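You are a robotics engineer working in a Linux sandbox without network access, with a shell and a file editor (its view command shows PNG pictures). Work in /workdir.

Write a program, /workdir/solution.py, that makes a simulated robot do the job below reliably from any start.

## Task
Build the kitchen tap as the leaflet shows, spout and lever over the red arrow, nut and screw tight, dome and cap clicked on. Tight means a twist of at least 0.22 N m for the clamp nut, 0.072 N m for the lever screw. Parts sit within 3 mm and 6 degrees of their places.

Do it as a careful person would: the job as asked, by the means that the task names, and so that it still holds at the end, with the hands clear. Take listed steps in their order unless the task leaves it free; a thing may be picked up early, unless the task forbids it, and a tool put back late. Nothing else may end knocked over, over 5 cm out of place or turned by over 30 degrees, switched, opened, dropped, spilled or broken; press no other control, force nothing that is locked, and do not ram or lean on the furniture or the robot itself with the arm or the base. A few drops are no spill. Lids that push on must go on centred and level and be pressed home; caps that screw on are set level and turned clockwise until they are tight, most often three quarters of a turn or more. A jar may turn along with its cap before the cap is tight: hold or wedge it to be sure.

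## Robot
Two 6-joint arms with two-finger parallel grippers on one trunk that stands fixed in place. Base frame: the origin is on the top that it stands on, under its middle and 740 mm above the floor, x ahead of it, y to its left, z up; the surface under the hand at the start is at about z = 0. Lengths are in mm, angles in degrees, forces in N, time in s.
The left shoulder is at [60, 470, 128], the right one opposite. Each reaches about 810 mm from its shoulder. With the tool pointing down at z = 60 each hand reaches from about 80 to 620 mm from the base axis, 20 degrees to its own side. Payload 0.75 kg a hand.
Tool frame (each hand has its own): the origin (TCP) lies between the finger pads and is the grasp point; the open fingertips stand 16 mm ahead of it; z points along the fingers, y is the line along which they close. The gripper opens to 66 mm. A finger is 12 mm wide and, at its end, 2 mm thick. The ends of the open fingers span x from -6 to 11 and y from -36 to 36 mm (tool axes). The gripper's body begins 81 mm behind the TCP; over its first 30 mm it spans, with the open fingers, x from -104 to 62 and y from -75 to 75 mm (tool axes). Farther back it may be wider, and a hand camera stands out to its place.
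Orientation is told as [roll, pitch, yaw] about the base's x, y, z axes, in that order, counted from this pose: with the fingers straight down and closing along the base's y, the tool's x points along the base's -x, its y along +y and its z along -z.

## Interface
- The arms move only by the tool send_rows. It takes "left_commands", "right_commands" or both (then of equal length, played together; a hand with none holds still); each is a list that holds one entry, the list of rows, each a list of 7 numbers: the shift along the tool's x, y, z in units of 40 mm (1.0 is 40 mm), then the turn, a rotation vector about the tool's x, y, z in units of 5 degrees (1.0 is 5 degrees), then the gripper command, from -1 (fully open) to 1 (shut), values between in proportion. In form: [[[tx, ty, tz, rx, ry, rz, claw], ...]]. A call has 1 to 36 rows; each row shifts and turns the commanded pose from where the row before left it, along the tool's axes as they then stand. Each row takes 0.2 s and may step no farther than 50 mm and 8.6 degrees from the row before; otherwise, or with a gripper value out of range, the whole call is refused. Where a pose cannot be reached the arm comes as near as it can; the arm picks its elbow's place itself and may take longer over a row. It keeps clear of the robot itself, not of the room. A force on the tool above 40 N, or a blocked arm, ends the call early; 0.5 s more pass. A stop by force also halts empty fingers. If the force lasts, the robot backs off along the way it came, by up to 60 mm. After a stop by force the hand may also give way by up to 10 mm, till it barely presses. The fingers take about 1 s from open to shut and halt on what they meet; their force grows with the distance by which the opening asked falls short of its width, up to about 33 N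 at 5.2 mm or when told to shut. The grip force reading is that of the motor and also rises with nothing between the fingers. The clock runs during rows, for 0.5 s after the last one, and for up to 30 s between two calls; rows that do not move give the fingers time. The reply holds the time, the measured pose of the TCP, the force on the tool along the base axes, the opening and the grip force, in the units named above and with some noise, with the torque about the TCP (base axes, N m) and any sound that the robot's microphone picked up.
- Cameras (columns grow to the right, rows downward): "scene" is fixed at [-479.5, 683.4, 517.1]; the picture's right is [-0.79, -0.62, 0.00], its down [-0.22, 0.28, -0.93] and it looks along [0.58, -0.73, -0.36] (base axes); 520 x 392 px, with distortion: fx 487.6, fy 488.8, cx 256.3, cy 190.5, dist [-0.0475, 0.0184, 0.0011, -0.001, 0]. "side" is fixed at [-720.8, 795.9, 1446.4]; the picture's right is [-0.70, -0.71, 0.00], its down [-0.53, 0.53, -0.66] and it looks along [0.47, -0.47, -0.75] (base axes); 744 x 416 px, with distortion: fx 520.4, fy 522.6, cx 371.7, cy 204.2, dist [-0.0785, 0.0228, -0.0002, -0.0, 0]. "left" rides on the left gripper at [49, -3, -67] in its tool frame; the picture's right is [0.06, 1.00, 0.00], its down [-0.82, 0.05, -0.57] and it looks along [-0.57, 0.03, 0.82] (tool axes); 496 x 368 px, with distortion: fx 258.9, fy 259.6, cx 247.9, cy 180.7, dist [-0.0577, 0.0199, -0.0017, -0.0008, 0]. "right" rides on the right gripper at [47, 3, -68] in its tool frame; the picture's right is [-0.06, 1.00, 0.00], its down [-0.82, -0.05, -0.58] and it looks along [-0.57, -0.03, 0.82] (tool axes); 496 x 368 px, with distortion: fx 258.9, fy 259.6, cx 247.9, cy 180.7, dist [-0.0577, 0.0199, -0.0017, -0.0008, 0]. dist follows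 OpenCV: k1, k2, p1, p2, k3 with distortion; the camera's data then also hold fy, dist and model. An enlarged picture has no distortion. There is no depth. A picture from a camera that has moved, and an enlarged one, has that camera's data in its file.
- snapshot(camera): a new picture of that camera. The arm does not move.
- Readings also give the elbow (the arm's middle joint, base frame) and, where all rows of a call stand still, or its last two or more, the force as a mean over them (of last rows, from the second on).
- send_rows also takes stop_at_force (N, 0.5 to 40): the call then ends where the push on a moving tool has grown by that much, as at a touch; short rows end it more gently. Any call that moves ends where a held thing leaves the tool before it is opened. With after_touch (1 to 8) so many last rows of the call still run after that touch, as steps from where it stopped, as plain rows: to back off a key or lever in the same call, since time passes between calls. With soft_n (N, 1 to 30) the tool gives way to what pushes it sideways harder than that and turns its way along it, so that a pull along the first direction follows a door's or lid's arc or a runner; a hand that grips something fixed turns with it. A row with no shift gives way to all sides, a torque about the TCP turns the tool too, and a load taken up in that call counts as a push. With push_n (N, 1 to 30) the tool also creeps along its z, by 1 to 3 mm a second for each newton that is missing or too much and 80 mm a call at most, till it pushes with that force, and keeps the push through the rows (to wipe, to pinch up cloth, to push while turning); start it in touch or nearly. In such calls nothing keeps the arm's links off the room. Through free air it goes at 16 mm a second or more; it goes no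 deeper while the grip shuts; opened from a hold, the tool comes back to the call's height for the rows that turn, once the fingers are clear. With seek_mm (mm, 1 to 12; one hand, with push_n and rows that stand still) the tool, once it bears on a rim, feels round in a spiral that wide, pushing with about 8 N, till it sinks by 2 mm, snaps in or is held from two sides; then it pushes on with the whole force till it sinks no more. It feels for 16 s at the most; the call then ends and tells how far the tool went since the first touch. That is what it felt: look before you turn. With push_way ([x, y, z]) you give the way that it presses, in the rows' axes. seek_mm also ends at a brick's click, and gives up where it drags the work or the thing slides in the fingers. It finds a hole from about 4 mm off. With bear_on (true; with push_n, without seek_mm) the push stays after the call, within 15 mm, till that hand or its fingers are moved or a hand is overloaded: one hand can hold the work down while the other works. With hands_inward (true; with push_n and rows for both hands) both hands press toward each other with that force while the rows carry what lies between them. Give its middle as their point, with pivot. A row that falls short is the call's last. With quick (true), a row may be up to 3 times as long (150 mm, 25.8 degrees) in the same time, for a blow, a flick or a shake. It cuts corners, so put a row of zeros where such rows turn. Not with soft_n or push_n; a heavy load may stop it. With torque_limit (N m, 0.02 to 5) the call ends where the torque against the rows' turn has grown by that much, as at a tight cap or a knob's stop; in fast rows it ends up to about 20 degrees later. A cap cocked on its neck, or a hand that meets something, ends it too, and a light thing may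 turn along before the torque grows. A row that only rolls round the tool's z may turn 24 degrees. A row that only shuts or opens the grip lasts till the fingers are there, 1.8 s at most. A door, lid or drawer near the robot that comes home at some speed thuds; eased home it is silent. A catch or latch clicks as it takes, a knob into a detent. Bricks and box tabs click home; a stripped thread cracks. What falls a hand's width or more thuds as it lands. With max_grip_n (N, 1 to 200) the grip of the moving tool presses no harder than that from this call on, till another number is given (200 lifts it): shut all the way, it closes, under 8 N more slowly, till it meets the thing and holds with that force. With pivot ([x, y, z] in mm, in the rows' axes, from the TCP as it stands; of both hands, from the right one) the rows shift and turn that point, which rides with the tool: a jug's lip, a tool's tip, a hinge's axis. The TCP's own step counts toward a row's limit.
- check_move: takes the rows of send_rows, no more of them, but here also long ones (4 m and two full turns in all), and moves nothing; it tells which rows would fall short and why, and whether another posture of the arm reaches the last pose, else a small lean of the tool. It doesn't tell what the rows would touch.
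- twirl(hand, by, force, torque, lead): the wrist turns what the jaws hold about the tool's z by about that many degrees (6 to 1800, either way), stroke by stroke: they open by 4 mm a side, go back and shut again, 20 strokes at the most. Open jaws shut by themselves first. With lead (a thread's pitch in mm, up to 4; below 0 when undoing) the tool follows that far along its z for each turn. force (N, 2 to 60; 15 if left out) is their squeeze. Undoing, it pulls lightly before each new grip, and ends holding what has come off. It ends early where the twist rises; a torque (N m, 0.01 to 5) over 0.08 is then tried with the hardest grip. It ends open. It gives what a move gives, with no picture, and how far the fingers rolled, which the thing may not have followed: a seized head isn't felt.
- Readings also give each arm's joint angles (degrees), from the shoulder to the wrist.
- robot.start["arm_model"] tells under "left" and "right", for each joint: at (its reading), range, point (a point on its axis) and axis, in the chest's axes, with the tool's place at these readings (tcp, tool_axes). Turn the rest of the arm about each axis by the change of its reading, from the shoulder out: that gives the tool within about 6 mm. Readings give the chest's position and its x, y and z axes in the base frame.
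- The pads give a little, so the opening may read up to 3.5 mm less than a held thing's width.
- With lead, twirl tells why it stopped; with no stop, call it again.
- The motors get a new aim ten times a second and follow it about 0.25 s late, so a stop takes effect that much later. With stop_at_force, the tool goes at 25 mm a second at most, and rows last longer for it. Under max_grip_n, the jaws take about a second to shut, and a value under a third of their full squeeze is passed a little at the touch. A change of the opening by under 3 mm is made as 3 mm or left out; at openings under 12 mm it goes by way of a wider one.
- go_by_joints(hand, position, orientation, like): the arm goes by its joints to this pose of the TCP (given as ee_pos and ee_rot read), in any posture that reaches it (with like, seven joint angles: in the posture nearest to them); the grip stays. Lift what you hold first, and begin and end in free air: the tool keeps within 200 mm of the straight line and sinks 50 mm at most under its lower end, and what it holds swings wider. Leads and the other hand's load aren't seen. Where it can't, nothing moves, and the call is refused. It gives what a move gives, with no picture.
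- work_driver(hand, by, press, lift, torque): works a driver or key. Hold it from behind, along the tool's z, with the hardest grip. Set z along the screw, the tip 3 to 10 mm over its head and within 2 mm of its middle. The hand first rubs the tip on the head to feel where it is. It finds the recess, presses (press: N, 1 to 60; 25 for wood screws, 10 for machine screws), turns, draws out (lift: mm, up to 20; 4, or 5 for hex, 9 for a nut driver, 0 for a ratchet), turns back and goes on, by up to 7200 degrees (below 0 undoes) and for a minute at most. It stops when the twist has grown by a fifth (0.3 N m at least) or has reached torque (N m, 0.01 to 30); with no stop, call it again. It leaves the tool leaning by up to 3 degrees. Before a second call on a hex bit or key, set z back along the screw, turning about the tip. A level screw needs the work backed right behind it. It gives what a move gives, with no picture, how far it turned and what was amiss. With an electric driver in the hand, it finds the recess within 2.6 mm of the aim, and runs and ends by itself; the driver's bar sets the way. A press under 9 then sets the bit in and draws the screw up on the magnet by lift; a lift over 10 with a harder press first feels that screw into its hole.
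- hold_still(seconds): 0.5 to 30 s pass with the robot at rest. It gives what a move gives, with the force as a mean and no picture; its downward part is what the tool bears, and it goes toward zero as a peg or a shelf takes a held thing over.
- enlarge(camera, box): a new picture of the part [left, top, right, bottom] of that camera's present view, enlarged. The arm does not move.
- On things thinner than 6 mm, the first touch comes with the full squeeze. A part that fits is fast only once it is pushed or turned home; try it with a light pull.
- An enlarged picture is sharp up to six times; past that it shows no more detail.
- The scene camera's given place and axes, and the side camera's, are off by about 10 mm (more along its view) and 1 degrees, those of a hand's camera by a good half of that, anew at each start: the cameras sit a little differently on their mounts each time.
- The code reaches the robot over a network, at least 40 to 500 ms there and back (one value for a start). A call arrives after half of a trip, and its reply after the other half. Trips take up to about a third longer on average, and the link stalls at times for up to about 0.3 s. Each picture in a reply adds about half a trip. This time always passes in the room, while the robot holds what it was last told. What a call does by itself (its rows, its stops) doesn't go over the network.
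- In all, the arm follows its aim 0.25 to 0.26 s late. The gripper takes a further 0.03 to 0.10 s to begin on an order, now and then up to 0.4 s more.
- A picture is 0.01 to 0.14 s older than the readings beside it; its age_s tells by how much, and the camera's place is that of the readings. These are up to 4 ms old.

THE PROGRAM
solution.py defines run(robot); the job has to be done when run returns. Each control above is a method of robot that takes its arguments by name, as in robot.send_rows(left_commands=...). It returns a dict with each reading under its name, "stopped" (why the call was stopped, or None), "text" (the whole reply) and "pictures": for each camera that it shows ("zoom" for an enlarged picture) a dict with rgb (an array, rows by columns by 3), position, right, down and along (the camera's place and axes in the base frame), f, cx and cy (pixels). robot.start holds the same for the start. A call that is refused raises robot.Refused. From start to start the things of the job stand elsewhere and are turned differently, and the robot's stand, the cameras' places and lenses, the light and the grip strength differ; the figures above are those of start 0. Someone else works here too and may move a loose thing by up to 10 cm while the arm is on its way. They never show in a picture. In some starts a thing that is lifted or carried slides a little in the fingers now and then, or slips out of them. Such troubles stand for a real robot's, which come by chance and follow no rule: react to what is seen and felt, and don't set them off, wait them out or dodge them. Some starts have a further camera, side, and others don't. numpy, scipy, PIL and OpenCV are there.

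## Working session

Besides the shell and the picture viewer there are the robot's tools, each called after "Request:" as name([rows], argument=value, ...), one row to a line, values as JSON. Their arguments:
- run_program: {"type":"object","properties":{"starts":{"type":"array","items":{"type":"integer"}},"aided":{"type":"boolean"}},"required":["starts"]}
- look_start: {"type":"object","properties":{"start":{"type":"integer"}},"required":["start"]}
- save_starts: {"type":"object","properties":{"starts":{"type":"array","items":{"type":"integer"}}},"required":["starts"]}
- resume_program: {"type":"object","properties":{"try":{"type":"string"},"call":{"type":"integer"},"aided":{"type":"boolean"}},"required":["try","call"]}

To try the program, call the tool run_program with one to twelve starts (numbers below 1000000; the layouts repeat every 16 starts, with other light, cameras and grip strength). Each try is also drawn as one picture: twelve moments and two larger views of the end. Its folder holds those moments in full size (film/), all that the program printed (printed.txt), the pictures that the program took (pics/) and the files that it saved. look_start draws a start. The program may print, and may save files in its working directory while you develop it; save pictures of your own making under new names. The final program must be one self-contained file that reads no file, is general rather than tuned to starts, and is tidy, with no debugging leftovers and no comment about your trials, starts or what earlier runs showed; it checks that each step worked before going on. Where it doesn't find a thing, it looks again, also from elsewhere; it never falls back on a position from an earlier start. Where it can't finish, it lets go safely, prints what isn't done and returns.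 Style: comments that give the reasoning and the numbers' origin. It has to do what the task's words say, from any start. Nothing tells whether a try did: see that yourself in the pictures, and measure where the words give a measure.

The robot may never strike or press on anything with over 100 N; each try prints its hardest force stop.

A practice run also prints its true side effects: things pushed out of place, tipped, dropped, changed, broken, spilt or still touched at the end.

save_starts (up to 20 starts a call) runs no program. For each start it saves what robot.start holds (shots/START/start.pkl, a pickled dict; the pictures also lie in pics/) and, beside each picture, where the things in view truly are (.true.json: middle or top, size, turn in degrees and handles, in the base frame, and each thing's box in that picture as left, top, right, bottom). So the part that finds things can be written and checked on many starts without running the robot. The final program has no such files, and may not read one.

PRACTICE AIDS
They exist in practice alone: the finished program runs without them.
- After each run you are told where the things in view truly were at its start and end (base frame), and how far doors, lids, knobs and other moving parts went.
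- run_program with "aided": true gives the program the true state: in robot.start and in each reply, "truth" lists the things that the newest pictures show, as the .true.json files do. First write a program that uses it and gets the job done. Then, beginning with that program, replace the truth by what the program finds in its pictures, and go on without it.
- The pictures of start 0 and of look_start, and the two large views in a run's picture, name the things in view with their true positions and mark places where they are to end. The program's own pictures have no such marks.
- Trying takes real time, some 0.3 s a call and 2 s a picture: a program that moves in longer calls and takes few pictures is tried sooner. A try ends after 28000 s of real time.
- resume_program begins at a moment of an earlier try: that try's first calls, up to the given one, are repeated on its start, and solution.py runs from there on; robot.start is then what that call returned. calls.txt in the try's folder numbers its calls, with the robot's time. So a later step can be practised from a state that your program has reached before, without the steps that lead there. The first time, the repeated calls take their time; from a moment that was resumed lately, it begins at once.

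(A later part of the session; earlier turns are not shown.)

```bash
cd /workdir && cat src/00_head.py src/10_geometry.py src/20_chain.py
```

```text
"""Builds the kitchen tap."""
import collections
import copy
import functools
import itertools
import math

import cv2
import numpy as np
from scipy import ndimage
from scipy.spatial import cKDTree
from scipy.spatial.transform import Rotation


# ---------------------------------------------------------------- geometry
# Poses are 4x4 matrices, lengths mm, angles degrees.

X, Y, Z = np.eye(3)


def unit(v):
    return v / np.maximum(np.linalg.norm(v, axis=-1, keepdims=True), 1e-9)


def wrap(angle, period=360):
    return (angle + period / 2) % period - period / 2


def rot(vector):
    return cv2.Rodrigues(np.radians(np.asarray(vector, float)))[0]


def rotvec(matrix):
    sine = (matrix[[2, 0, 1], [1, 2, 0]] - matrix[[1, 2, 0], [2, 0, 1]]) / 2
    size = max(math.sqrt(sine @ sine), 1e-12)
    return sine / size * math.degrees(math.atan2(size, (matrix[:3, :3].trace() - 1) / 2))


def pose(rotation=np.eye(3), place=(0, 0, 0)):
    result = np.eye(4)
    result[:3, :3], result[:3, 3] = rotation, place
    return result


def shift(place):
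    return pose(place=place)


def turn(vector):
    return pose(rot(vector))


def inv(T):
    return pose(T[:3, :3].T, -T[:3, :3].T @ T[:3, 3])


def apply(T, points):
    return np.asarray(points, float) @ T[:3, :3].T + T[:3, 3]


def from_six(six):
    return pose(rot(six[:3]), six[3:])


def to_six(T):
    return np.r_[rotvec(T), T[:3, 3]]


def heading(T):
    return math.degrees(math.atan2(T[1, 0], T[0, 0]))


def lean(T):
    return math.degrees(math.acos(np.clip(T[2, 2], -1, 1)))


def compass(angles):
    a = np.radians(angles)
    return np.stack([np.cos(a), np.sin(a), np.zeros_like(a)], -1)


def cross(a, b):
    """np.cross for single vectors, without its overhead."""
    return np.array([a[1] * b[2] - a[2] * b[1], a[2] * b[0] - a[0] * b[2], a[0] * b[1] - a[1] * b[0]])


def swing(axis, a, b):
    """The angle about an axis that takes a towards b."""
    return math.degrees(math.atan2(axis @ cross(a, b), a @ b - (a @ axis) * (b @ axis)))


def jacobian(function, x, step=1e-3):
    value = function(x)
    return value, np.array([(function(x + e * step) - value) / step for e in np.eye(len(x))]).T


DOWN = turn(180 * Y)  # the tool's orientation at roll, pitch, yaw = 0


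class Trouble(Exception):
    """A step did not work out; its caller may try again in another way."""


# ---------------------------------------------------------------- kinematics

JOINTS = [0, 1, 3, 4, 5, 6]  # the third of the seven reported angles is a dummy


class Chain:
    """An arm as its motors report it: waist, shoulder, elbow and a spherical wrist."""

    def __init__(self, start, side):
        model = start["arm_model"][side]
        chest = pose(np.array(start["chest axes"]).T, start["chest position"])
        self.home = np.array(model["at"])[JOINTS]
        self.low, self.high = np.array(model["range"])[JOINTS].T
        self.points = apply(chest, np.array(model["point"])[JOINTS])
        self.axes = unit(np.array(model["axis"])[JOINTS] @ chest[:3, :3].T)
        tool = chest @ pose(np.array(model["tool_axes"]).T, model["tcp"])
        self.tool = pose(Rotation.from_matrix(tool[:3, :3]).as_matrix(), tool[:3, 3])
        self.shoulder = self.points[1]
        self.wrist_in_tool = apply(inv(self.tool), self.points[4])

    def links(self, q):
        """How each link has moved since the start."""
        moved, result = np.eye(4), []
        for axis, point, angle in zip(self.axes, self.points, q - self.home):
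            R = rot(axis * angle)
            moved = moved @ pose(R, point - R @ point)
            result.append(moved)
        return result

    def forward(self, q):
        return self.links(q)[-1] @ self.tool

    def inverse(self, T):
        """Joint angles for a pose, elbow up and wrist unflipped; None beyond reach."""
        a = self.axes
        upper, fore = self.points[2] - self.shoulder, self.points[4] - self.points[2]
        wrist = apply(T, self.wrist_in_tool) - self.shoulder
        bend = (wrist @ wrist - upper @ upper - fore @ fore) / (2 * math.sqrt((upper @ upper) * (fore @ fore)))
        if abs(bend) > 1:
            return None
        d = np.zeros(6)
        d[0] = swing(a[0], upper + fore, wrist)
        d[2] = math.degrees(math.acos(bend)) - swing(a[2], upper, fore)
        waist, elbow = rot(a[0] * d[0]), rot(a[2] * d[2])
        d[1] = swing(a[1], upper + elbow @ fore, waist.T @ wrist)
        rest = (waist @ rot(a[1] * d[1]) @ elbow).T @ T[:3, :3] @ self.tool[:3, :3].T
        d[4] = math.degrees(math.acos(np.clip(a[3] @ rest @ self.tool[:3, 2], -1, 1)))
        at_home = swing(a[4], a[3], self.tool[:3, 2])
        d[4] = math.copysign(d[4], at_home) - at_home
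        pitch = rot(a[4] * d[4])
        d[3] = swing(a[3], pitch @ a[5], rest @ a[5])
        d[5] = swing(a[5], a[4], (rot(a[3] * d[3]) @ pitch).T @ rest @ a[4])
        return wrap(self.home + d)

    def allows(self, q, spare=3.0):
        """Inside the joint ranges, and off the straight elbow (11 degrees) and the straight wrist."""
        return (q is not None and (q > self.low + spare).all() and (q < self.high - spare).all()
                and q[2] > 18 and q[4] > 14)
```

```bash
cd /workdir && cat src/30_arm.py
```

```text
# ---------------------------------------------------------------- one arm

# What the readings do not know: the base's tilt and shift, the six joints' zero errors, and the
# camera's tilt and shift on its mount. These are their likely sizes, from the robot's description.
ERROR_SPREAD = np.array([0.6] * 3 + [4.0] * 3 + [1.2, 1.0, 1.0, 3.0, 2.5, 3.0] + [0.6] * 3 + [6, 6, 12])
FULL_OPENING = 66.0
SHOULDER = np.eye(6)[1]
TOUCH = 6.5  # friction alone makes Fz read up to 4 N while the hand sinks
TIP = np.array([3.7, 0, 15.8])  # midway between the fingertips, which end a little off the tool's axis


def camera_pose(picture):
    axes = np.array([picture["right"], picture["down"], picture["along"]]).T
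    return pose(Rotation.from_matrix(axes).as_matrix(), picture["position"])


class Arm:
    """Moves one arm by true poses. q holds the joint angles as read, aim those commanded."""

    def __init__(self, robot, side):
        self.robot, self.side = robot, side
        self.chain = Chain(robot.start, side)
        self.lens = robot.start["pictures"][side]
        self.told_mount = inv(self.chain.tool) @ camera_pose(self.lens)
        self.set_errors(np.zeros(len(ERROR_SPREAD)))
        self.heard, self.slipped = "", False
        self.read(robot.start)
        self.aim, self.slack = self.q.copy(), True  # slack: the shoulder may be anywhere in its play
        self.opening = FULL_OPENING
        self.part, self.held = None, None  # what is in the fingers, and its pose in the tool's frame

    def set_errors(self, errors):
        self.errors = errors
        self.base = shift(self.chain.shoulder) @ from_six(errors[:6]) @ shift(-self.chain.shoulder)
        self.zeros = errors[6:12]
        self.mount = self.told_mount @ from_six(errors[12:])

    def tool_at(self, q):
        return self.base @ self.chain.forward(q + self.zeros)

    @property
    def tool(self):
        return self.tool_at(self.q)

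    @property
    def clicked(self):
        return "snap" in self.heard or "click" in self.heard

    @property
    def holding(self):
        return self.part is not None and not self.slipped and abs(self.width + 1 - self.part.span) < 4

    @property
    def twist(self):
        """The torque against a clockwise turn. About the tool's own axis, only the last joint's friction shows."""
        return -self.moment @ self.chain.forward(self.q)[:3, 2]

    def solve(self, T, spare=3.0):
        """Joint readings at which the tool truly has this pose, or None."""
        q = self.chain.inverse(inv(self.base) @ T)
        q = None if q is None else q - self.zeros
        return q if self.chain.allows(q, spare) else None

    def joints_from(self, told):
        """Poses are reported finer than joint angles, except where the elbow is nearly straight."""
        q = self.chain.inverse(told)
        return q if q is not None and np.abs(q - self.q).max() < 3 else self.q

    def joints_of(self, picture):
        return self.joints_from(camera_pose(picture) @ inv(self.told_mount))

    def read(self, reply):
        side = self.side
        self.q = np.array(reply[side + "_joint angles"])[JOINTS]
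        attitude = Rotation.from_euler("xyz", reply[side + "_ee_rot"], degrees=True).as_matrix()
        self.q = self.joints_from(pose(attitude, reply[side + "_ee_pos"]) @ DOWN)
        self.force = np.array(reply.get(side + "_mean force", reply[side + "_force"]))
        self.moment = np.array(reply[side + "_moment"])
        self.width = reply[side + "_width"]
        self.heard += reply.get("heard", "")

    def steps(self, path):
        poses = [self.chain.forward(q) for q in path]
        return np.array([to_six(inv(a) @ b) for a, b in zip(poses, poses[1:])])

    def send(self, aims, speed=40.0, rest=0, **options):
        """Command a line of joint angles at so many mm a row. Returns why it ended early, or None."""
        path = [self.aim]
        for aim in aims:
            last = path[-1]
            turns, shifts = np.linalg.norm(self.steps(np.linspace(last, aim, 9)).reshape(8, 2, 3), axis=2).max(0) * 8
            size = max(shifts, 5.5 * turns, 5.5 * np.abs(aim - last).max())
            count = max(1, math.ceil(size / speed))  # 40 mm go with 7.3 degrees, under a row's 50 and 8.6
            path += list(np.linspace(last, aim, count + 1)[1:])
        return self.play(self.steps(path + [path[-1]] * rest), path[-1], **options)

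    def play(self, steps, aim, **options):
        self.slack = True
        claw = 1 - 2 * self.opening / FULL_OPENING
        rows = [np.r_[step[3:] / 40, step[:3] / 5, claw].tolist() for step in steps]
        for first in range(0, len(rows), 36):
            reply = self.robot.send_rows(**{self.side + "_commands": [rows[first:first + 36]]}, **options)
            self.read(reply)
            why = reply["stopped"] or ("out of reach" if "out of reach" in reply["text"] else None)
            if why:
                self.aim = self.q.copy()  # the robot does the same
                self.slipped |= "left the tool" in why
                return why
        self.aim = aim
        return None

    def roll(self, angle, step=20, **options):
        """Turn the last joint alone, clockwise as seen along the fingers; its reading then falls."""
        count = max(1, math.ceil(abs(angle) / step))
        return self.play([np.r_[0, 0, angle / count, 0, 0, 0]] * count, self.aim - np.eye(6)[5] * angle, **options)

    def hoist(self, q):
        """A command that leaves the tool no lower than q has it, whichever way the shoulder came."""
        return q - SHOULDER * math.hypot(*(apply(self.tool_at(q), self.chain.wrist_in_tool) - self.chain.shoulder)[:2]) / 200

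    def follow(self, path):
        """Go through these joint angles, in free air."""
        why = self.send([self.hoist(q) for q in path], 28 if self.part else 40)
        if why:
            raise Trouble(f"the {self.side} arm was stopped on its way: {why}")

    def levers(self, point):
        """How the tool turns and a point of it moves for a degree of each joint."""
        at, columns = apply(self.tool, point), []
        for link, axis, on_axis in zip(self.chain.links(self.q + self.zeros), self.chain.axes, self.chain.points):
            axis = (self.base @ link)[:3, :3] @ axis
            columns.append(np.r_[axis, np.radians(cross(axis, at - apply(self.base @ link, on_axis)))])
        return np.array(columns).T

    def change_for(self, move, twist=(0, 0, 0), point=TIP):
        """The change of joint angles that shifts a point of the tool and turns the tool about it."""
        at = apply(self.tool, point)
        now, then = (self.chain.inverse(inv(self.base) @ T @ self.tool)
                     for T in (np.eye(4), shift(at + move) @ turn(twist) @ shift(-at)))
        if now is None or then is None:
            raise Trouble(f"the {self.side} arm is at the end of its reach")
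        return wrap(then - now)

    def nudge(self, move, twist=(0, 0, 0), point=TIP, speed=6.0):
        """A fine move that never takes the shoulder back.

        On the forward side of its play the shoulder's friction bears a push; on the other side
        it gives way at once and tilts the tool.
        """
        change = self.change_for(move, twist, point)
        if change[1] < 0:
            levers = self.levers(point) * np.c_[[1, 1, 1, 2, 2, 0.5]]
            change = np.insert(np.linalg.lstsq(np.delete(levers, 1, 1), levers @ change, rcond=None)[0], 1, 0)
        if self.slack:
            change[1] += max(0, self.q[1] - self.aim[1] - 0.4)
        why = self.send([self.aim + change], speed)
        self.slack = False
        return why

    def miss(self, T, point=TIP):
        return apply(T, point) - apply(self.tool, point), rotvec(T @ inv(self.tool))

    def settle(self, T, point=TIP, across=0.5, upright=2.0, tries=14):
        """Come down on a pose from above, till a point of the tool is within so many mm of its place."""
        for _ in range(tries):
            move, twist = self.miss(T, point)
            if math.hypot(*move[:2]) < across and move[2] > -upright and np.linalg.norm(twist) < 0.6 + across / 2:
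                return True
            gain = 0.8 if move[2] < -8 else 0.55
            move[2] = min(0, move[2] + 1.2)  # the arm creeps on by that much
            if self.nudge(move * gain, twist * gain, point) or self.force[2] > 2 * TOUCH:
                raise Trouble(f"the {self.side} hand met something on its way down")
        return False

    def sink(self, T, point, step, force):
        """Lower a point of the tool onto its place in T, or till Fz reads that force. Returns the mm left."""
        behind = 0.0
        while True:
            move, twist = self.miss(T, point)
            if move[2] > -0.5 or self.force[2] > force or behind > 4 + force / 2:
                return -move[2]
            down = min(step, 0.3 - move[2])
            aside = (move - move.clip(-0.2, 0.2)).clip(-1.2, 1.2) / 2  # a stuck joint that is pushed on jumps
            if self.nudge(np.r_[aside[:2], -down], twist.clip(-1, 1) * 0.3, point):
                return -self.miss(T, point)[0][2]
            behind = max(0.0, 0.9 * behind + down - (self.miss(T, point)[0][2] - move[2]))

    def press(self, point, force):
        """Bear straight down till Fz reads that force. Shoulder and elbow give about 0.25 degrees per N m."""
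        for _ in range(12):
            if self.force[2] > force - 1 or self.clicked:
                break
            torques = -np.degrees(self.levers(point)[5]) / 1000 * min(6, force - self.force[2])
            if self.send([self.aim + torques * [0, 0.12, 0.25, 0, 0, 0]], 4):
                break

    def relax(self):
        """Stop pushing; otherwise the hand would plunge as the fingers open."""
        self.send([self.q - 0.6 * SHOULDER], 6)

    def steady(self):
        """Put the shoulder in the middle of its play, where it does not creep."""
        self.send([np.where(SHOULDER, (self.q + self.hoist(self.q)) / 2, self.aim)], 12)

    def lift(self, rise):
        path = raised(self, self.q, self.tool[2, 3] + rise, 12)
        return self.send([self.hoist(q) for q in path[1:]], 14)

    def grip(self, opening, rest=3, **options):
        self.opening = float(np.clip(opening, 0, FULL_OPENING))
        self.send([], rest=rest, **options)

    def resync(self):
        """After the robot's own routines the command is unknown; only this call sets it outright."""
        aim = self.q - 0.6 * SHOULDER
        T = self.chain.forward(aim)
        attitude = Rotation.from_matrix((T @ DOWN)[:3, :3]).as_euler("xyz", degrees=True)
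        self.read(self.robot.go_by_joints(hand=self.side, position=T[:3, 3].tolist(), orientation=attitude.tolist(),
                                          like=np.insert(aim, 2, 0).tolist()))
        self.aim = aim

    def picture(self, low, high):
        """An enlarged picture of the view between two corners, given as shares of its size."""
        box = np.round(np.array([low, high]) * self.lens["rgb"].shape[1::-1]).astype(int)
        return View(self, self.robot.enlarge(camera=self.side, box=box.ravel().tolist())["pictures"]["zoom"])

    def look(self, points, margin=10.0):
        """A picture enlarged on these points, with a margin in mm."""
        size = np.array(self.lens["rgb"].shape[1::-1])
        seen = apply(inv(self.tool @ self.mount), np.atleast_2d(points))
        depth = np.maximum(seen[:, 2:], 20)
        flat = seen[:, :2] / depth
        flat = flat * (1 + self.lens["dist"][0] * np.minimum((flat ** 2).sum(1, keepdims=True), 1))
        at, pad = [self.lens["cx"], self.lens["cy"]] + self.lens["f"] * flat, self.lens["f"] * margin / depth
        low, high = ((at - pad).min(0) / size).clip(0, 1), ((at + pad).max(0) / size).clip(0, 1)
        half = max((high - low).max(), 1 / 6) / 2  # no detail is gained past six times
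        middle = np.clip((low + high) / 2, half, 1 - half)
        return self.picture(middle - half, middle + half)
```

```bash
cd /workdir && cat src/40_vision.py src/45_shapes.py src/46_parts.py
```

```text
# ---------------------------------------------------------------- fitting outlines to pictures

# An edge is told by a step in one mix of red, green and blue, which is higher inside the thing.
# Chrome takes any colour, so there a step of any kind counts.
ANY = np.zeros(3)
RED = np.array([1.0, -1.0, 0.0])
YELLOW = np.array([0.5, 0.5, -1.0])
PALE = np.array([0.7, 0.3, 0.0])
DARK = np.array([0.0, -0.4, -0.6])
BLUE = np.array([-1.0, -0.3, 0.8])
DIRECTIONS = 12  # edge directions told apart in coarse searches


class View:
    """One undistorted picture of a hand camera, with the joint angles at which it was taken."""

    def __init__(self, arm, picture):
        self.arm, self.q, self.width = arm, arm.joints_of(picture), arm.width
        self.part, self.held = arm.part, arm.held
        self.rgb = np.ascontiguousarray(picture["rgb"])
        self.f, self.centre = picture["f"], np.array([picture["cx"], picture["cy"]])
        self.size = np.array(self.rgb.shape[1::-1])

    @property
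    def camera(self):
        """Worked out anew each time, so that old pictures gain from a later calibration."""
        return self.arm.tool_at(self.q) @ self.arm.mount

    def pixels(self, in_camera):
        return self.centre + self.f * in_camera[..., :2] / np.maximum(in_camera[..., 2:], 1.0)

    def project(self, points):
        return self.pixels(apply(inv(self.camera), points))

    def rays(self, pixels):
        flat = (np.asarray(pixels, float) - self.centre) / self.f
        return unit(np.concatenate([flat, np.ones_like(flat[..., :1])], -1) @ self.camera[:3, :3].T)

    def on_level(self, pixels, height):
        eye, rays = self.camera[:3, 3], self.rays(pixels)
        return eye + rays * (height - eye[2]) / np.minimum(rays[..., 2:], -1e-3)

    def shows(self, pixels, border=3):
        return ((pixels > border) & (pixels < self.size - 1 - border)).all(-1)

    def reduced(self, point, scale):
        """The same view shrunk, if need be, till a pixel is so many mm at that point."""
        factor = np.linalg.norm(point - self.camera[:3, 3]) / (self.f * scale)
        if factor > 0.9:
            return self
        small = copy.copy(self)
        small.rgb = cv2.resize(self.rgb, None, fx=factor, fy=factor, interpolation=cv2.INTER_AREA)
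        small.f, small.centre = self.f * factor, (self.centre + 0.5) * factor - 0.5
        small.size = np.array(small.rgb.shape[1::-1])
        return small

    def smooth(self):
        return cv2.GaussianBlur(self.rgb.astype(np.float32), (0, 0), 0.8)

    def mask_of(self, solids):
        """The pixels covered by convex solids, each given by points in the camera's frame."""
        mask = np.zeros(self.rgb.shape[:2], np.uint8)
        for solid in solids:
            corners = np.clip(self.pixels(solid), -5000, 5000)
            cv2.fillConvexPoly(mask, cv2.convexHull(np.round(corners).astype(np.int32)), 1)
        return mask

    def fingers(self, sought=None):
        """The pixels hidden by the fingers, and by what they hold unless that is the part sought."""
        solids = finger_solids(self.width)
        if self.part and self.part is not sought:
            solids += [apply(self.held, solid) for solid in self.part.solids]
        mask = self.mask_of([apply(inv(self.arm.mount), solid) for solid in solids])
        return cv2.dilate(mask, np.ones((7, 7), np.uint8))


class Outline:
    """Points along a thing's visible edges: place, direction, outward side and kind of edge."""

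    def __init__(self):
        self.rows = np.zeros((0, 4, 3))

    def add(self, points, along, outward, mix):
        self.rows = np.concatenate([self.rows, np.stack(np.broadcast_arrays(points, along, outward, mix), 1)])

    def line(self, a, b, outward, mix, count):
        a, b = np.asarray(a, float), np.asarray(b, float)
        self.add(a + (b - a) * np.linspace(0.12, 0.88, count)[:, None], unit(b - a), outward, mix)

    def circle(self, radius, height, mix, angles, outward=1):
        spokes = compass(angles)
        self.add(spokes * radius + Z * height, compass(angles + 90), spokes * outward, mix)

    def flanks(self, radius, low, high, eye, mix, count):
        """The two lines along which an upright cylinder turns away from the eye."""
        distance = math.hypot(*eye[:2])
        if distance > 1.5 * radius:
            spread = math.degrees(math.acos(radius / distance))
            for spoke in compass(swing(Z, X, eye) + np.array([spread, -spread])):
                self.line(spoke * radius + Z * low, spoke * radius + Z * high, spoke, mix, count)

    def keep(self, which):
        self.rows = self.rows[which]
        return self

    @property
    def points(self):
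        return self.rows[:, 0]


class Overlay:
    """An outline laid over one picture."""

    def __init__(self, view, camera, outline, hidden):
        self.view, self.to_camera, self.outline, self.hidden = view, inv(camera), outline, hidden
        self.image = view.smooth()
        self.slopes = np.stack([cv2.Sobel(self.image, cv2.CV_32F, *d, ksize=3) / 8 for d in ((1, 0), (0, 1))])
        # Most of any picture is plain, so the median slope is the camera's grain.
        self.grain = max(0.8, float(np.median(np.linalg.norm(self.slopes[0, ::3, ::3], axis=-1))))

    def lay(self, T):
        """Model points in sight, their pixels, outward normals in the picture and colour mixes."""
        relative = self.to_camera @ T
        points, along, outward, mix = self.outline(inv(relative)[:3, 3]).rows.transpose(1, 0, 2)
        at, ahead, outside = (self.view.pixels(apply(relative, points + 0.1 * d)) for d in (0, along, outward))
        normals = unit(ahead - at)[:, ::-1] * [1, -1]
        normals *= np.where(((outside - at) * normals).sum(1, keepdims=True) < 0, -1, 1)
        seen = self.view.shows(at)
        columns, rows = np.round(at[seen]).astype(int).T
        seen[seen] = self.hidden[rows, columns] == 0
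        return points[seen], at[seen], normals[seen], mix[seen]

    def edge_maps(self):
        """For each direction, how clearly (0 to 1) each pixel lies on an edge of that direction."""
        return edge_maps(self.slopes, self.grain) * (self.hidden == 0)

    def slide(self, T, reach):
        """The best place for the outline within reach (mm) across the line of sight, and its score."""
        points, at, normals, _ = self.lay(T)
        if len(at) < 12:
            return T, -np.inf
        scale = apply(self.to_camera @ T, points.mean(0))[2] / self.view.f
        span = int(min(reach / scale, 150)) + 1
        votes = np.zeros((2 * span + 1, 2 * span + 1), np.float32)
        for corner, direction in zip(np.round(at).astype(int) - span, direction_of(normals)):
            (left, top), (right, bottom) = np.maximum(corner, 0), np.minimum(corner + 2 * span + 1, self.view.size)
            votes[top - corner[1]:bottom - corner[1], left - corner[0]:right - corner[0]] += \
                self.edge_maps[direction, top:bottom, left:right]
        _, score, _, best = cv2.minMaxLoc(votes)
        return shift((np.array(best) - span) * scale @ self.to_camera[:2, :3]) @ T, score - len(at) / 4

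    def match(self, T, reach):
        """For each model point, the likeliest edge within reach (pixels) along its normal."""
        points, at, normals, mix = self.lay(T)
        if not len(at):
            return points, at, normals, np.zeros(0)
        steps = np.arange(-reach - 3.5, reach + 3.6, 0.5)
        lines, aside = at[:, None] + normals[:, None] * steps[:, None], normals[:, None, ::-1] * [1.4, -1.4]
        colours = np.mean([cv2.remap(self.image, (lines + k * aside).astype(np.float32), None, cv2.INTER_LINEAR,
                                     borderMode=cv2.BORDER_REPLICATE) for k in (-1, 0, 1)], 0)  # evens out a thread
        fall = colours[:, :-2] - colours[:, 2:]
        rise = np.where(mix.any(1)[:, None], 1.5 * np.einsum("nsc,nc->ns", fall, mix), np.linalg.norm(fall, axis=2))
        before, here, after, steps = rise[:, 4:-6], rise[:, 5:-5], rise[:, 6:-4], steps[6:-6]
        sharp = here - np.minimum(rise[:, :-10], rise[:, 10:]).clip(0)  # a shadow's slope goes on to both sides
        clarity = np.where((here >= before) & (here > after) & (sharp > 2.5 * self.grain) & (sharp > 0.3 * here),
                           sharp / (np.abs(sharp) + 8 * self.grain), 0)
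        pick = np.arange(len(at)), (clarity * np.exp(-0.5 * (steps / reach) ** 2)).argmax(1)
        between = 0.25 * (before[pick] - after[pick]) / np.minimum(before[pick] - 2 * here[pick] + after[pick], -1e-6)
        offsets = steps[pick[1]] + np.clip(between, -0.5, 0.5)
        return points, at + normals * offsets[:, None], normals, clarity[pick]


def direction_of(normals):
    return np.round(np.arctan2(normals[..., 1], normals[..., 0]) / np.pi * DIRECTIONS).astype(int) % DIRECTIONS


def edge_maps(slopes, grain):
    xx, xy, yy = ((slopes[i] * slopes[j]).sum(-1) for i, j in ((0, 0), (0, 1), (1, 1)))
    energy = xx + yy + 1e-6
    # Dividing by the strongest slope nearby keeps a glaring edge as thin as a faint one.
    clarity = np.sqrt(energy / (cv2.dilate(energy, np.ones((5, 5), np.uint8)) + (5 * grain) ** 2))
    maps = []
    for c, s, _ in compass(np.arange(DIRECTIONS) * 180 / DIRECTIONS).tolist():
        maps.append(clarity * ((c * c * xx + 2 * c * s * xy + s * s * yy) / energy) ** 4)
    return np.array(maps)


Fit = collections.namedtuple("Fit", "pose share count information")


def refine(overlays, T, expected, spread, reaches=(4, 3, 2, 1.5)):
    """Move a pose until its outline lies on the pictures' edges.

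    spread tells how far (degrees about, mm along the bench's axes) it may be from the expected one.
    The result's share is the part of the outline in sight that found an edge.
    """
    def varied(six):
        return pose(rot(six[:3]) @ expected[:3, :3], expected[:3, 3] + six[3:])

    def misses(moved):
        return np.concatenate([((o.view.pixels(apply(o.to_camera @ moved, points)) - found) * normals).sum(1)
                               for o, (points, found, normals, _) in zip(overlays, matches)])

    x, prior = np.r_[rotvec(T @ inv(expected)), (T - expected)[:3, 3]], np.diag(1 / np.square(spread))
    for reach in reaches:
        matches = [overlay.match(varied(x), reach) for overlay in overlays]
        clarity = np.concatenate([match[3] for match in matches])
        if len(clarity) < 12:
            return Fit(T, 0.0, 0, np.zeros((6, 6)))
        for _ in range(3):
            miss, slope = jacobian(lambda six: misses(varied(six)), x)
            weights = clarity / (1 + (miss / (0.3 * reach)) ** 2)
            x = x - np.linalg.solve(slope.T * weights @ slope + prior, slope.T @ (weights * miss) + prior @ x)
    T = varied(x)
    miss, slope = jacobian(lambda six: misses(T @ from_six(six)), np.zeros(6))
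    hits = (np.abs(miss) < 1.0) & (clarity > 0)
    return Fit(T, hits.mean(), int(hits.sum()), slope[hits].T @ slope[hits])


# ---------------------------------------------------------------- the stand and the hand

# The stand's frame lies on the bench under the tap body, with x along the red arrow.
SLAB_TOP, SLAB_BACK, SLAB_FRONT, SLAB_SIDE, SLAB_BEVEL = 50.0, -74.5, 75.5, 55.0, 2.5
BODY_RADIUS, BODY_TOP = 20.5, 124.0
ARROW = np.c_[[67.1, 50.9, 50.9, 37.5, 37.5, 50.9, 50.9], [0, 16, 5.3, 5.3, -5.3, -5.3, -16], [SLAB_TOP] * 7]


def stand_outline(eye):
    outline = Outline()
    for a, b in zip(ARROW, np.roll(ARROW, -1, 0)):
        outline.line(a, b, cross(b - a, Z), RED, int(np.linalg.norm(b - a) / 2.4))
    corners = np.array([(SLAB_FRONT, SLAB_SIDE, SLAB_TOP), (SLAB_BACK, SLAB_SIDE, SLAB_TOP),
                        (SLAB_BACK, -SLAB_SIDE, SLAB_TOP), (SLAB_FRONT, -SLAB_SIDE, SLAB_TOP)])
    for a, b in zip(corners, np.roll(corners, -1, 0)):
        outward = unit(cross(b - a, Z))
        behind = (a - eye) @ outward
        if behind > 0:  # only the far edges stand out against the bench
            bevel = SLAB_BEVEL * (outward if behind > eye[2] - SLAB_TOP else Z)
            outline.line(a - bevel, b - bevel, outward, PALE, 20)
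    # Drop what the body hides: lines of sight that pass through it below its top.
    sight = outline.points[:, None] + (eye - outline.points)[:, None] * \
        np.linspace(0, (BODY_TOP + 2 - SLAB_TOP) / max(eye[2] - SLAB_TOP, 80), 30)[:, None]
    outline.keep(np.hypot(sight[..., 0], sight[..., 1]).min(1) > BODY_RADIUS + 2)
    outline.flanks(BODY_RADIUS, SLAB_TOP, BODY_TOP, eye, YELLOW, 16)
    facing = swing(Z, X, eye)
    spread = math.degrees(math.acos(min(1.0, BODY_RADIUS / math.hypot(*eye[:2]))))
    far_rim = facing + np.linspace(spread + 6, 354 - spread, 30)
    outline.circle(BODY_RADIUS, BODY_TOP, YELLOW, far_rim[np.abs(wrap(far_rim - 180)) > 16])  # but for the notch
    if spread > 50:
        outline.circle(BODY_RADIUS, SLAB_TOP, YELLOW, facing + np.linspace(6 - spread, spread - 6, 20))
    return outline


# A fingertip ends 15.8 mm ahead of the TCP and spans x from -1.3 to 8.7, so its middle is off the tool's axis.
TIP_Z, TIP_FAR, TIP_NEAR, TIP_THICKNESS = 15.8, -1.3, 8.7, 1.6
FINGER_TAPER = [0.38, 0.2, 0.11, 0.42]  # growth per mm behind the tip: far side, camera side, inner face, back


def finger_section(width, back):
    """Corners of the +y finger some mm behind its tip: far inner, near inner, near outer, far outer."""
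    far, near = TIP_FAR - FINGER_TAPER[0] * back, TIP_NEAR + FINGER_TAPER[1] * back
    inner = width / 2 + FINGER_TAPER[2] * back
    outer = width / 2 + TIP_THICKNESS + FINGER_TAPER[3] * min(back, 56)
    return np.c_[[far, near, near, far], [inner, inner, outer, outer], np.full(4, TIP_Z - back)]


def finger_solids(width):
    """Each finger as two convex pieces: the blade, and the knuckle beside the camera."""
    blade = np.vstack([finger_section(width, back) for back in (0, 56, 75)])
    knuckle = np.vstack([finger_section(width, 54), finger_section(width, 64) + 9 * X,
                         finger_section(width, 76) + 6 * X])
    return [solid * [1, side, 1] for solid in (blade, knuckle) for side in (1, -1)]


def finger_outline(width):
    outline = Outline()
    for side in (1, -1):
        tip, root = (finger_section(width, back) * [1, side, 1] for back in (0, 14))
        outline.line(tip[0], tip[1], -side * Y, DARK, 14)
        outline.line(tip[0], root[0], -side * Y, DARK, 14)
        outline.line(tip[2], root[2], X, DARK, 14)
    return outline


# ---------------------------------------------------------------- the parts

class Prism:
    """A piece of a part, upright in its own frame: round (a radius) or flat-sided (corners).

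    edges names those that show well. A chrome wall mirrors the bench, so its foot does not.
    """

    def __init__(self, section, low, high, edges, mix=ANY, hole=False, frame=np.eye(4)):
        self.low, self.high, self.edges, self.mix, self.hole, self.frame = low, high, edges, mix, hole, frame
        self.radius = section if np.isscalar(section) else None
        self.corners = compass(np.arange(0, 360, 15)) * section if self.radius else section
        sides = np.roll(self.corners, -1, 0) - self.corners
        self.normals = unit(np.cross(sides, Z))
        if self.radius:
            angles = np.linspace(0, 360, 20 + 4 * int(section / 3), endpoint=False)
            self.rim = compass(angles) * section, compass(angles + 90), compass(angles)
        else:
            counts = np.clip(np.linalg.norm(sides, axis=1) / 3, 4, 40).astype(int)
            which, part = np.array([(k, (i + 0.5) / n) for k, n in enumerate(counts) for i in range(n)]).T
            which = which.astype(int)
            self.rim = self.corners[which] + sides[which] * part[:, None], unit(sides)[which], self.normals[which]

    @property
    def hull(self):
        return apply(self.frame, np.vstack([self.corners + Z * self.low, self.corners + Z * self.high]))

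    def skin(self):
        """Points all over its wall and top."""
        heights = np.linspace(self.low, self.high, 2 + int((self.high - self.low) / 4))
        return apply(self.frame, np.vstack([self.rim[0] + Z * height for height in heights]
                                           + [self.rim[0] * share + Z * self.high for share in np.arange(0, 1, 0.125)]))

    def holds(self, points):
        """Which points are inside; a margin of 0.15 mm keeps an edge from hiding itself."""
        local, margin = apply(inv(self.frame), points), -0.15 if self.hole else 0.15
        inside = (local[:, 2] > self.low + margin) & (local[:, 2] < self.high - margin)
        if self.radius:
            inside &= local[:, 0] ** 2 + local[:, 1] ** 2 < (self.radius - margin) ** 2
        else:
            inside[inside] = (local[inside] @ self.normals.T < (self.corners * self.normals).sum(1) - margin).all(1)
        return inside

    def outline(self, eye):
        eye, outline = apply(inv(self.frame), eye), Outline()
        points, along, outward = self.rim
        for name, height, facing in (("top", self.high, eye[2] > self.high), ("foot", self.low, eye[2] < self.low)):
            if name in self.edges:
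                side = -outward if self.hole else outward
                between_faces = (((eye - points) * side).sum(1) > 0) == facing
                outline.add(points + Z * height, along, side, np.where(between_faces[:, None], ANY, self.mix))
        if "sides" in self.edges:
            count = int(np.clip((self.high - self.low) / min(2.5, (self.radius or 9) / 2.5), 4, 24))
            if self.radius:
                outline.flanks(self.radius, self.low, self.high, eye, self.mix, count)
            else:
                facing = ((eye - self.corners) * self.normals).sum(1) > 0
                for corner in self.corners[facing != np.roll(facing, 1)]:
                    outline.line(corner + Z * self.low, corner + Z * self.high, corner - self.corners.mean(0),
                                 self.mix, count)
        outline.rows[:, :3] = outline.rows[:, :3] @ self.frame[:3, :3].T
        outline.rows[:, 0] += self.frame[:3, 3]
        return outline


def box(back, front, side):
    return np.array([(front, side, 0), (back, side, 0), (back, -side, 0), (front, -side, 0)], float)


def twelve_sided(radius):
    return compass(np.arange(15, 360, 30)) * radius


SIGHT_STEPS = np.r_[0.6, np.arange(1.5, 30, 1.5), np.arange(30, 120, 3)]


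class Part:
    """A part in the frame it has on the tap: the origin under its hub, x along the arrow."""

    def __init__(self, name, pieces, seat, entry, grip, yaws=range(0, 360, 15), period=0, detail=0.25, rests=((0, 0),)):
        self.name, self.pieces = name, pieces
        self.seat, self.entry = seat, entry  # the origin's height when home, and where it first meets the tap
        self.span, self.waist, self.bite = grip  # its width and height where gripped; how far the tips reach past
        self.yaws = yaws  # the turns at which it can be gripped
        self.period = period  # the turn after which it looks the same again; 0 for a round part
        self.detail = detail  # mm to a pixel for fitting it
        self.rests = [shift(Z * height) @ turn(Y * tilt) for height, tilt in rests]  # how it can lie on the bench
        self.mark = Z * (-5 if rests[0][1] > 45 else pieces[0].high)  # what it is sought by: its top, or its middle
        self.solids = [piece.hull for piece in pieces if not piece.hole]
        self.corners = np.vstack(self.solids)
        self.skin = np.vstack([piece.skin() for piece in pieces if not piece.hole])
        self.skin = self.skin[np.unique(np.round(self.skin / 3), axis=0, return_index=True)[1]]

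    def holds(self, points):
        inside = np.zeros(len(points), bool)
        for piece in self.pieces:
            inside[piece.holds(points)] = not piece.hole
        return inside

    def hides(self, points, eye):
        sight = points[:, None] + unit(eye - points)[:, None] * SIGHT_STEPS[:, None]
        return self.holds(sight.reshape(-1, 3)).reshape(sight.shape[:2]).any(1)

    def outline(self, eye):
        outline = Outline()
        outline.rows = np.concatenate([piece.outline(eye).rows for piece in self.pieces if piece.edges])
        return outline.keep(~self.hides(outline.points, eye))


BODY = Prism(BODY_RADIUS, SLAB_TOP, BODY_TOP, "")
SLAB = Prism(box(SLAB_BACK, SLAB_FRONT, SLAB_SIDE), 0, SLAB_TOP, "")
BASE_RING = Part("base ring", [
    Prism(28.0, 0, 10, "top"), Prism(22.6, 9.4, 10, "top", hole=True), Prism(21.45, 0, 9.15, "top", hole=True),
], seat=50, entry=124, grip=(54, 7, 4.5))
SPOUT = Part("spout", [
    Prism(25.9, 0, 48, "top"), Prism(9.5, 30, 175, "sides", frame=shift(Z * 16) @ turn(Y * 71.5)),
    Prism(10, 52, 80, "", frame=shift(X * 181)), Prism(21.3, 0, 48, "top", hole=True),
], seat=59, entry=124, grip=(50, 45, 3.5), yaws=(90, 270), period=360, detail=0.35, rests=((6.3, 14), (0, 0)))
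SLIP_RING = Part("slip ring", [
    Prism(26.0, 0, 5, "top foot"), Prism(21.4, 0, 5, "top", hole=True),
], seat=107, entry=124, grip=(50, 4.5, 3.5), rests=((0, 0), (12, 0)))
CARTRIDGE = Part("cartridge", [
    Prism(17.5, 0, 33.5, "top foot sides"), Prism(12.1, 33.5, 48, "top foot sides"),
    Prism(box(-4.75, 4.75, 4.75), 48, 66, "top foot sides", YELLOW),
    Prism(box(-20.5, -17, 3), 23, 33, "top foot sides", RED),
], seat=91, entry=124, grip=(24, 42, 5), period=360)
NUT = Part("clamp nut", [
    Prism(twelve_sided(24.4), 0, 14, "top foot sides", YELLOW), Prism(twelve_sided(13.35), 0, 14, "top", hole=True),
], seat=115, entry=124, grip=(47, 8, 5), yaws=range(0, 360, 30), period=30)
DOME = Part("dome", [
    Prism(27.9, 0, 17.9, "top"), Prism(24.8, 17, 23, "top"), Prism(14.3, 0, 25, "top", hole=True),
], seat=111.5, entry=129, grip=(54, 13, 5))
LEVER = Part("lever", [
    Prism(18.5, 0, 16.5, ""), Prism(17.6, 16, 18, "top"), Prism(box(17, 84.7, 8), 7, 13, "top"),
    Prism(box(17, 82.2, 5.6), 12, 15.5, "top"), Prism(2.8, 0, 18, "top", hole=True),
], seat=144, entry=157, grip=(37, 10, 5), yaws=(0, 30, 150, 180, 210, 330), period=360, rests=((1.9, 6), (0, 0)))
SCREW = Part("screw", [
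    Prism(4.3, 0, 3, "foot sides"), Prism(3.55, 2.8, 4.1, "top"), Prism(2.3, -13.1, 0, "sides"),
    Prism(1.85, -13.8, -13.1, "foot"),
], seat=162, entry=171.3, grip=(8.6, 1.5, 2.6), yaws=(0, 12, -12), rests=((4.2, 80),))
CAP = Part("cap", [Prism(10.95, 0, 8.5, "top foot sides")], seat=162, entry=166, grip=(22, 6.5, 4), detail=0.18)
PARTS = [BASE_RING, SPOUT, SLIP_RING, CARTRIDGE, NUT, DOME, LEVER, SCREW, CAP]  # in the leaflet's order


def before(part):
    return PARTS[:PARTS.index(part)]


def built_on(part):
    """The part together with what is on the tap before it, which hides some of its edges."""
    under = [(BODY, 0)] + [(piece, other.seat) for other in before(part) for piece in other.pieces if not piece.hole]
    whole = copy.copy(part)
    whole.pieces = part.pieces + [Prism(piece.radius or piece.corners, piece.low, piece.high, "",
                                        frame=shift(Z * (seat - part.seat)) @ piece.frame) for piece, seat in under]
    return whole


def fit_part(view, part, guesses, reach, spread):
    """The pose near any of the guesses at which the part's outline best matches the picture."""
    coarse, fine = (Overlay(v, v.camera, part.outline, v.fingers(part))
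                    for v in (view.reduced(guesses[0][:3, 3], part.detail * k) for k in (3, 1)))
    starts = sorted((coarse.slide(T, reach) + (T,) for T in guesses), key=lambda start: -start[1])[:3]
    fits = [refine([fine], refine([coarse], T, guess, spread, (3, 2)).pose, guess, spread) for T, _, guess in starts]
    return max(fits + [refine([fine], guesses[0], guesses[0], spread)], key=worth)


def worth(fit):
    return fit.count * fit.share


def fit_on_tap(view, part, home):
    """The part's pose on the tap, where it may have stuck at any height above its seat."""
    rises = np.arange(-2, min(part.entry - part.seat, 30) + 4, 2)
    turns = [turn(Z * yaw) @ turn(Y * droop) for yaw in (range(-12, 13, 4) if part.period else (0,))
             for droop in ((0, 4) if part is LEVER else (0,))]  # the lever droops till its screw is tight
    guesses = [shift(Z * rise) @ home @ turned for rise in rises for turned in turns]
    return fit_part(view, built_on(part), [home] + guesses, 1.5, [3, 3, 10, 1, 1, 3])
```

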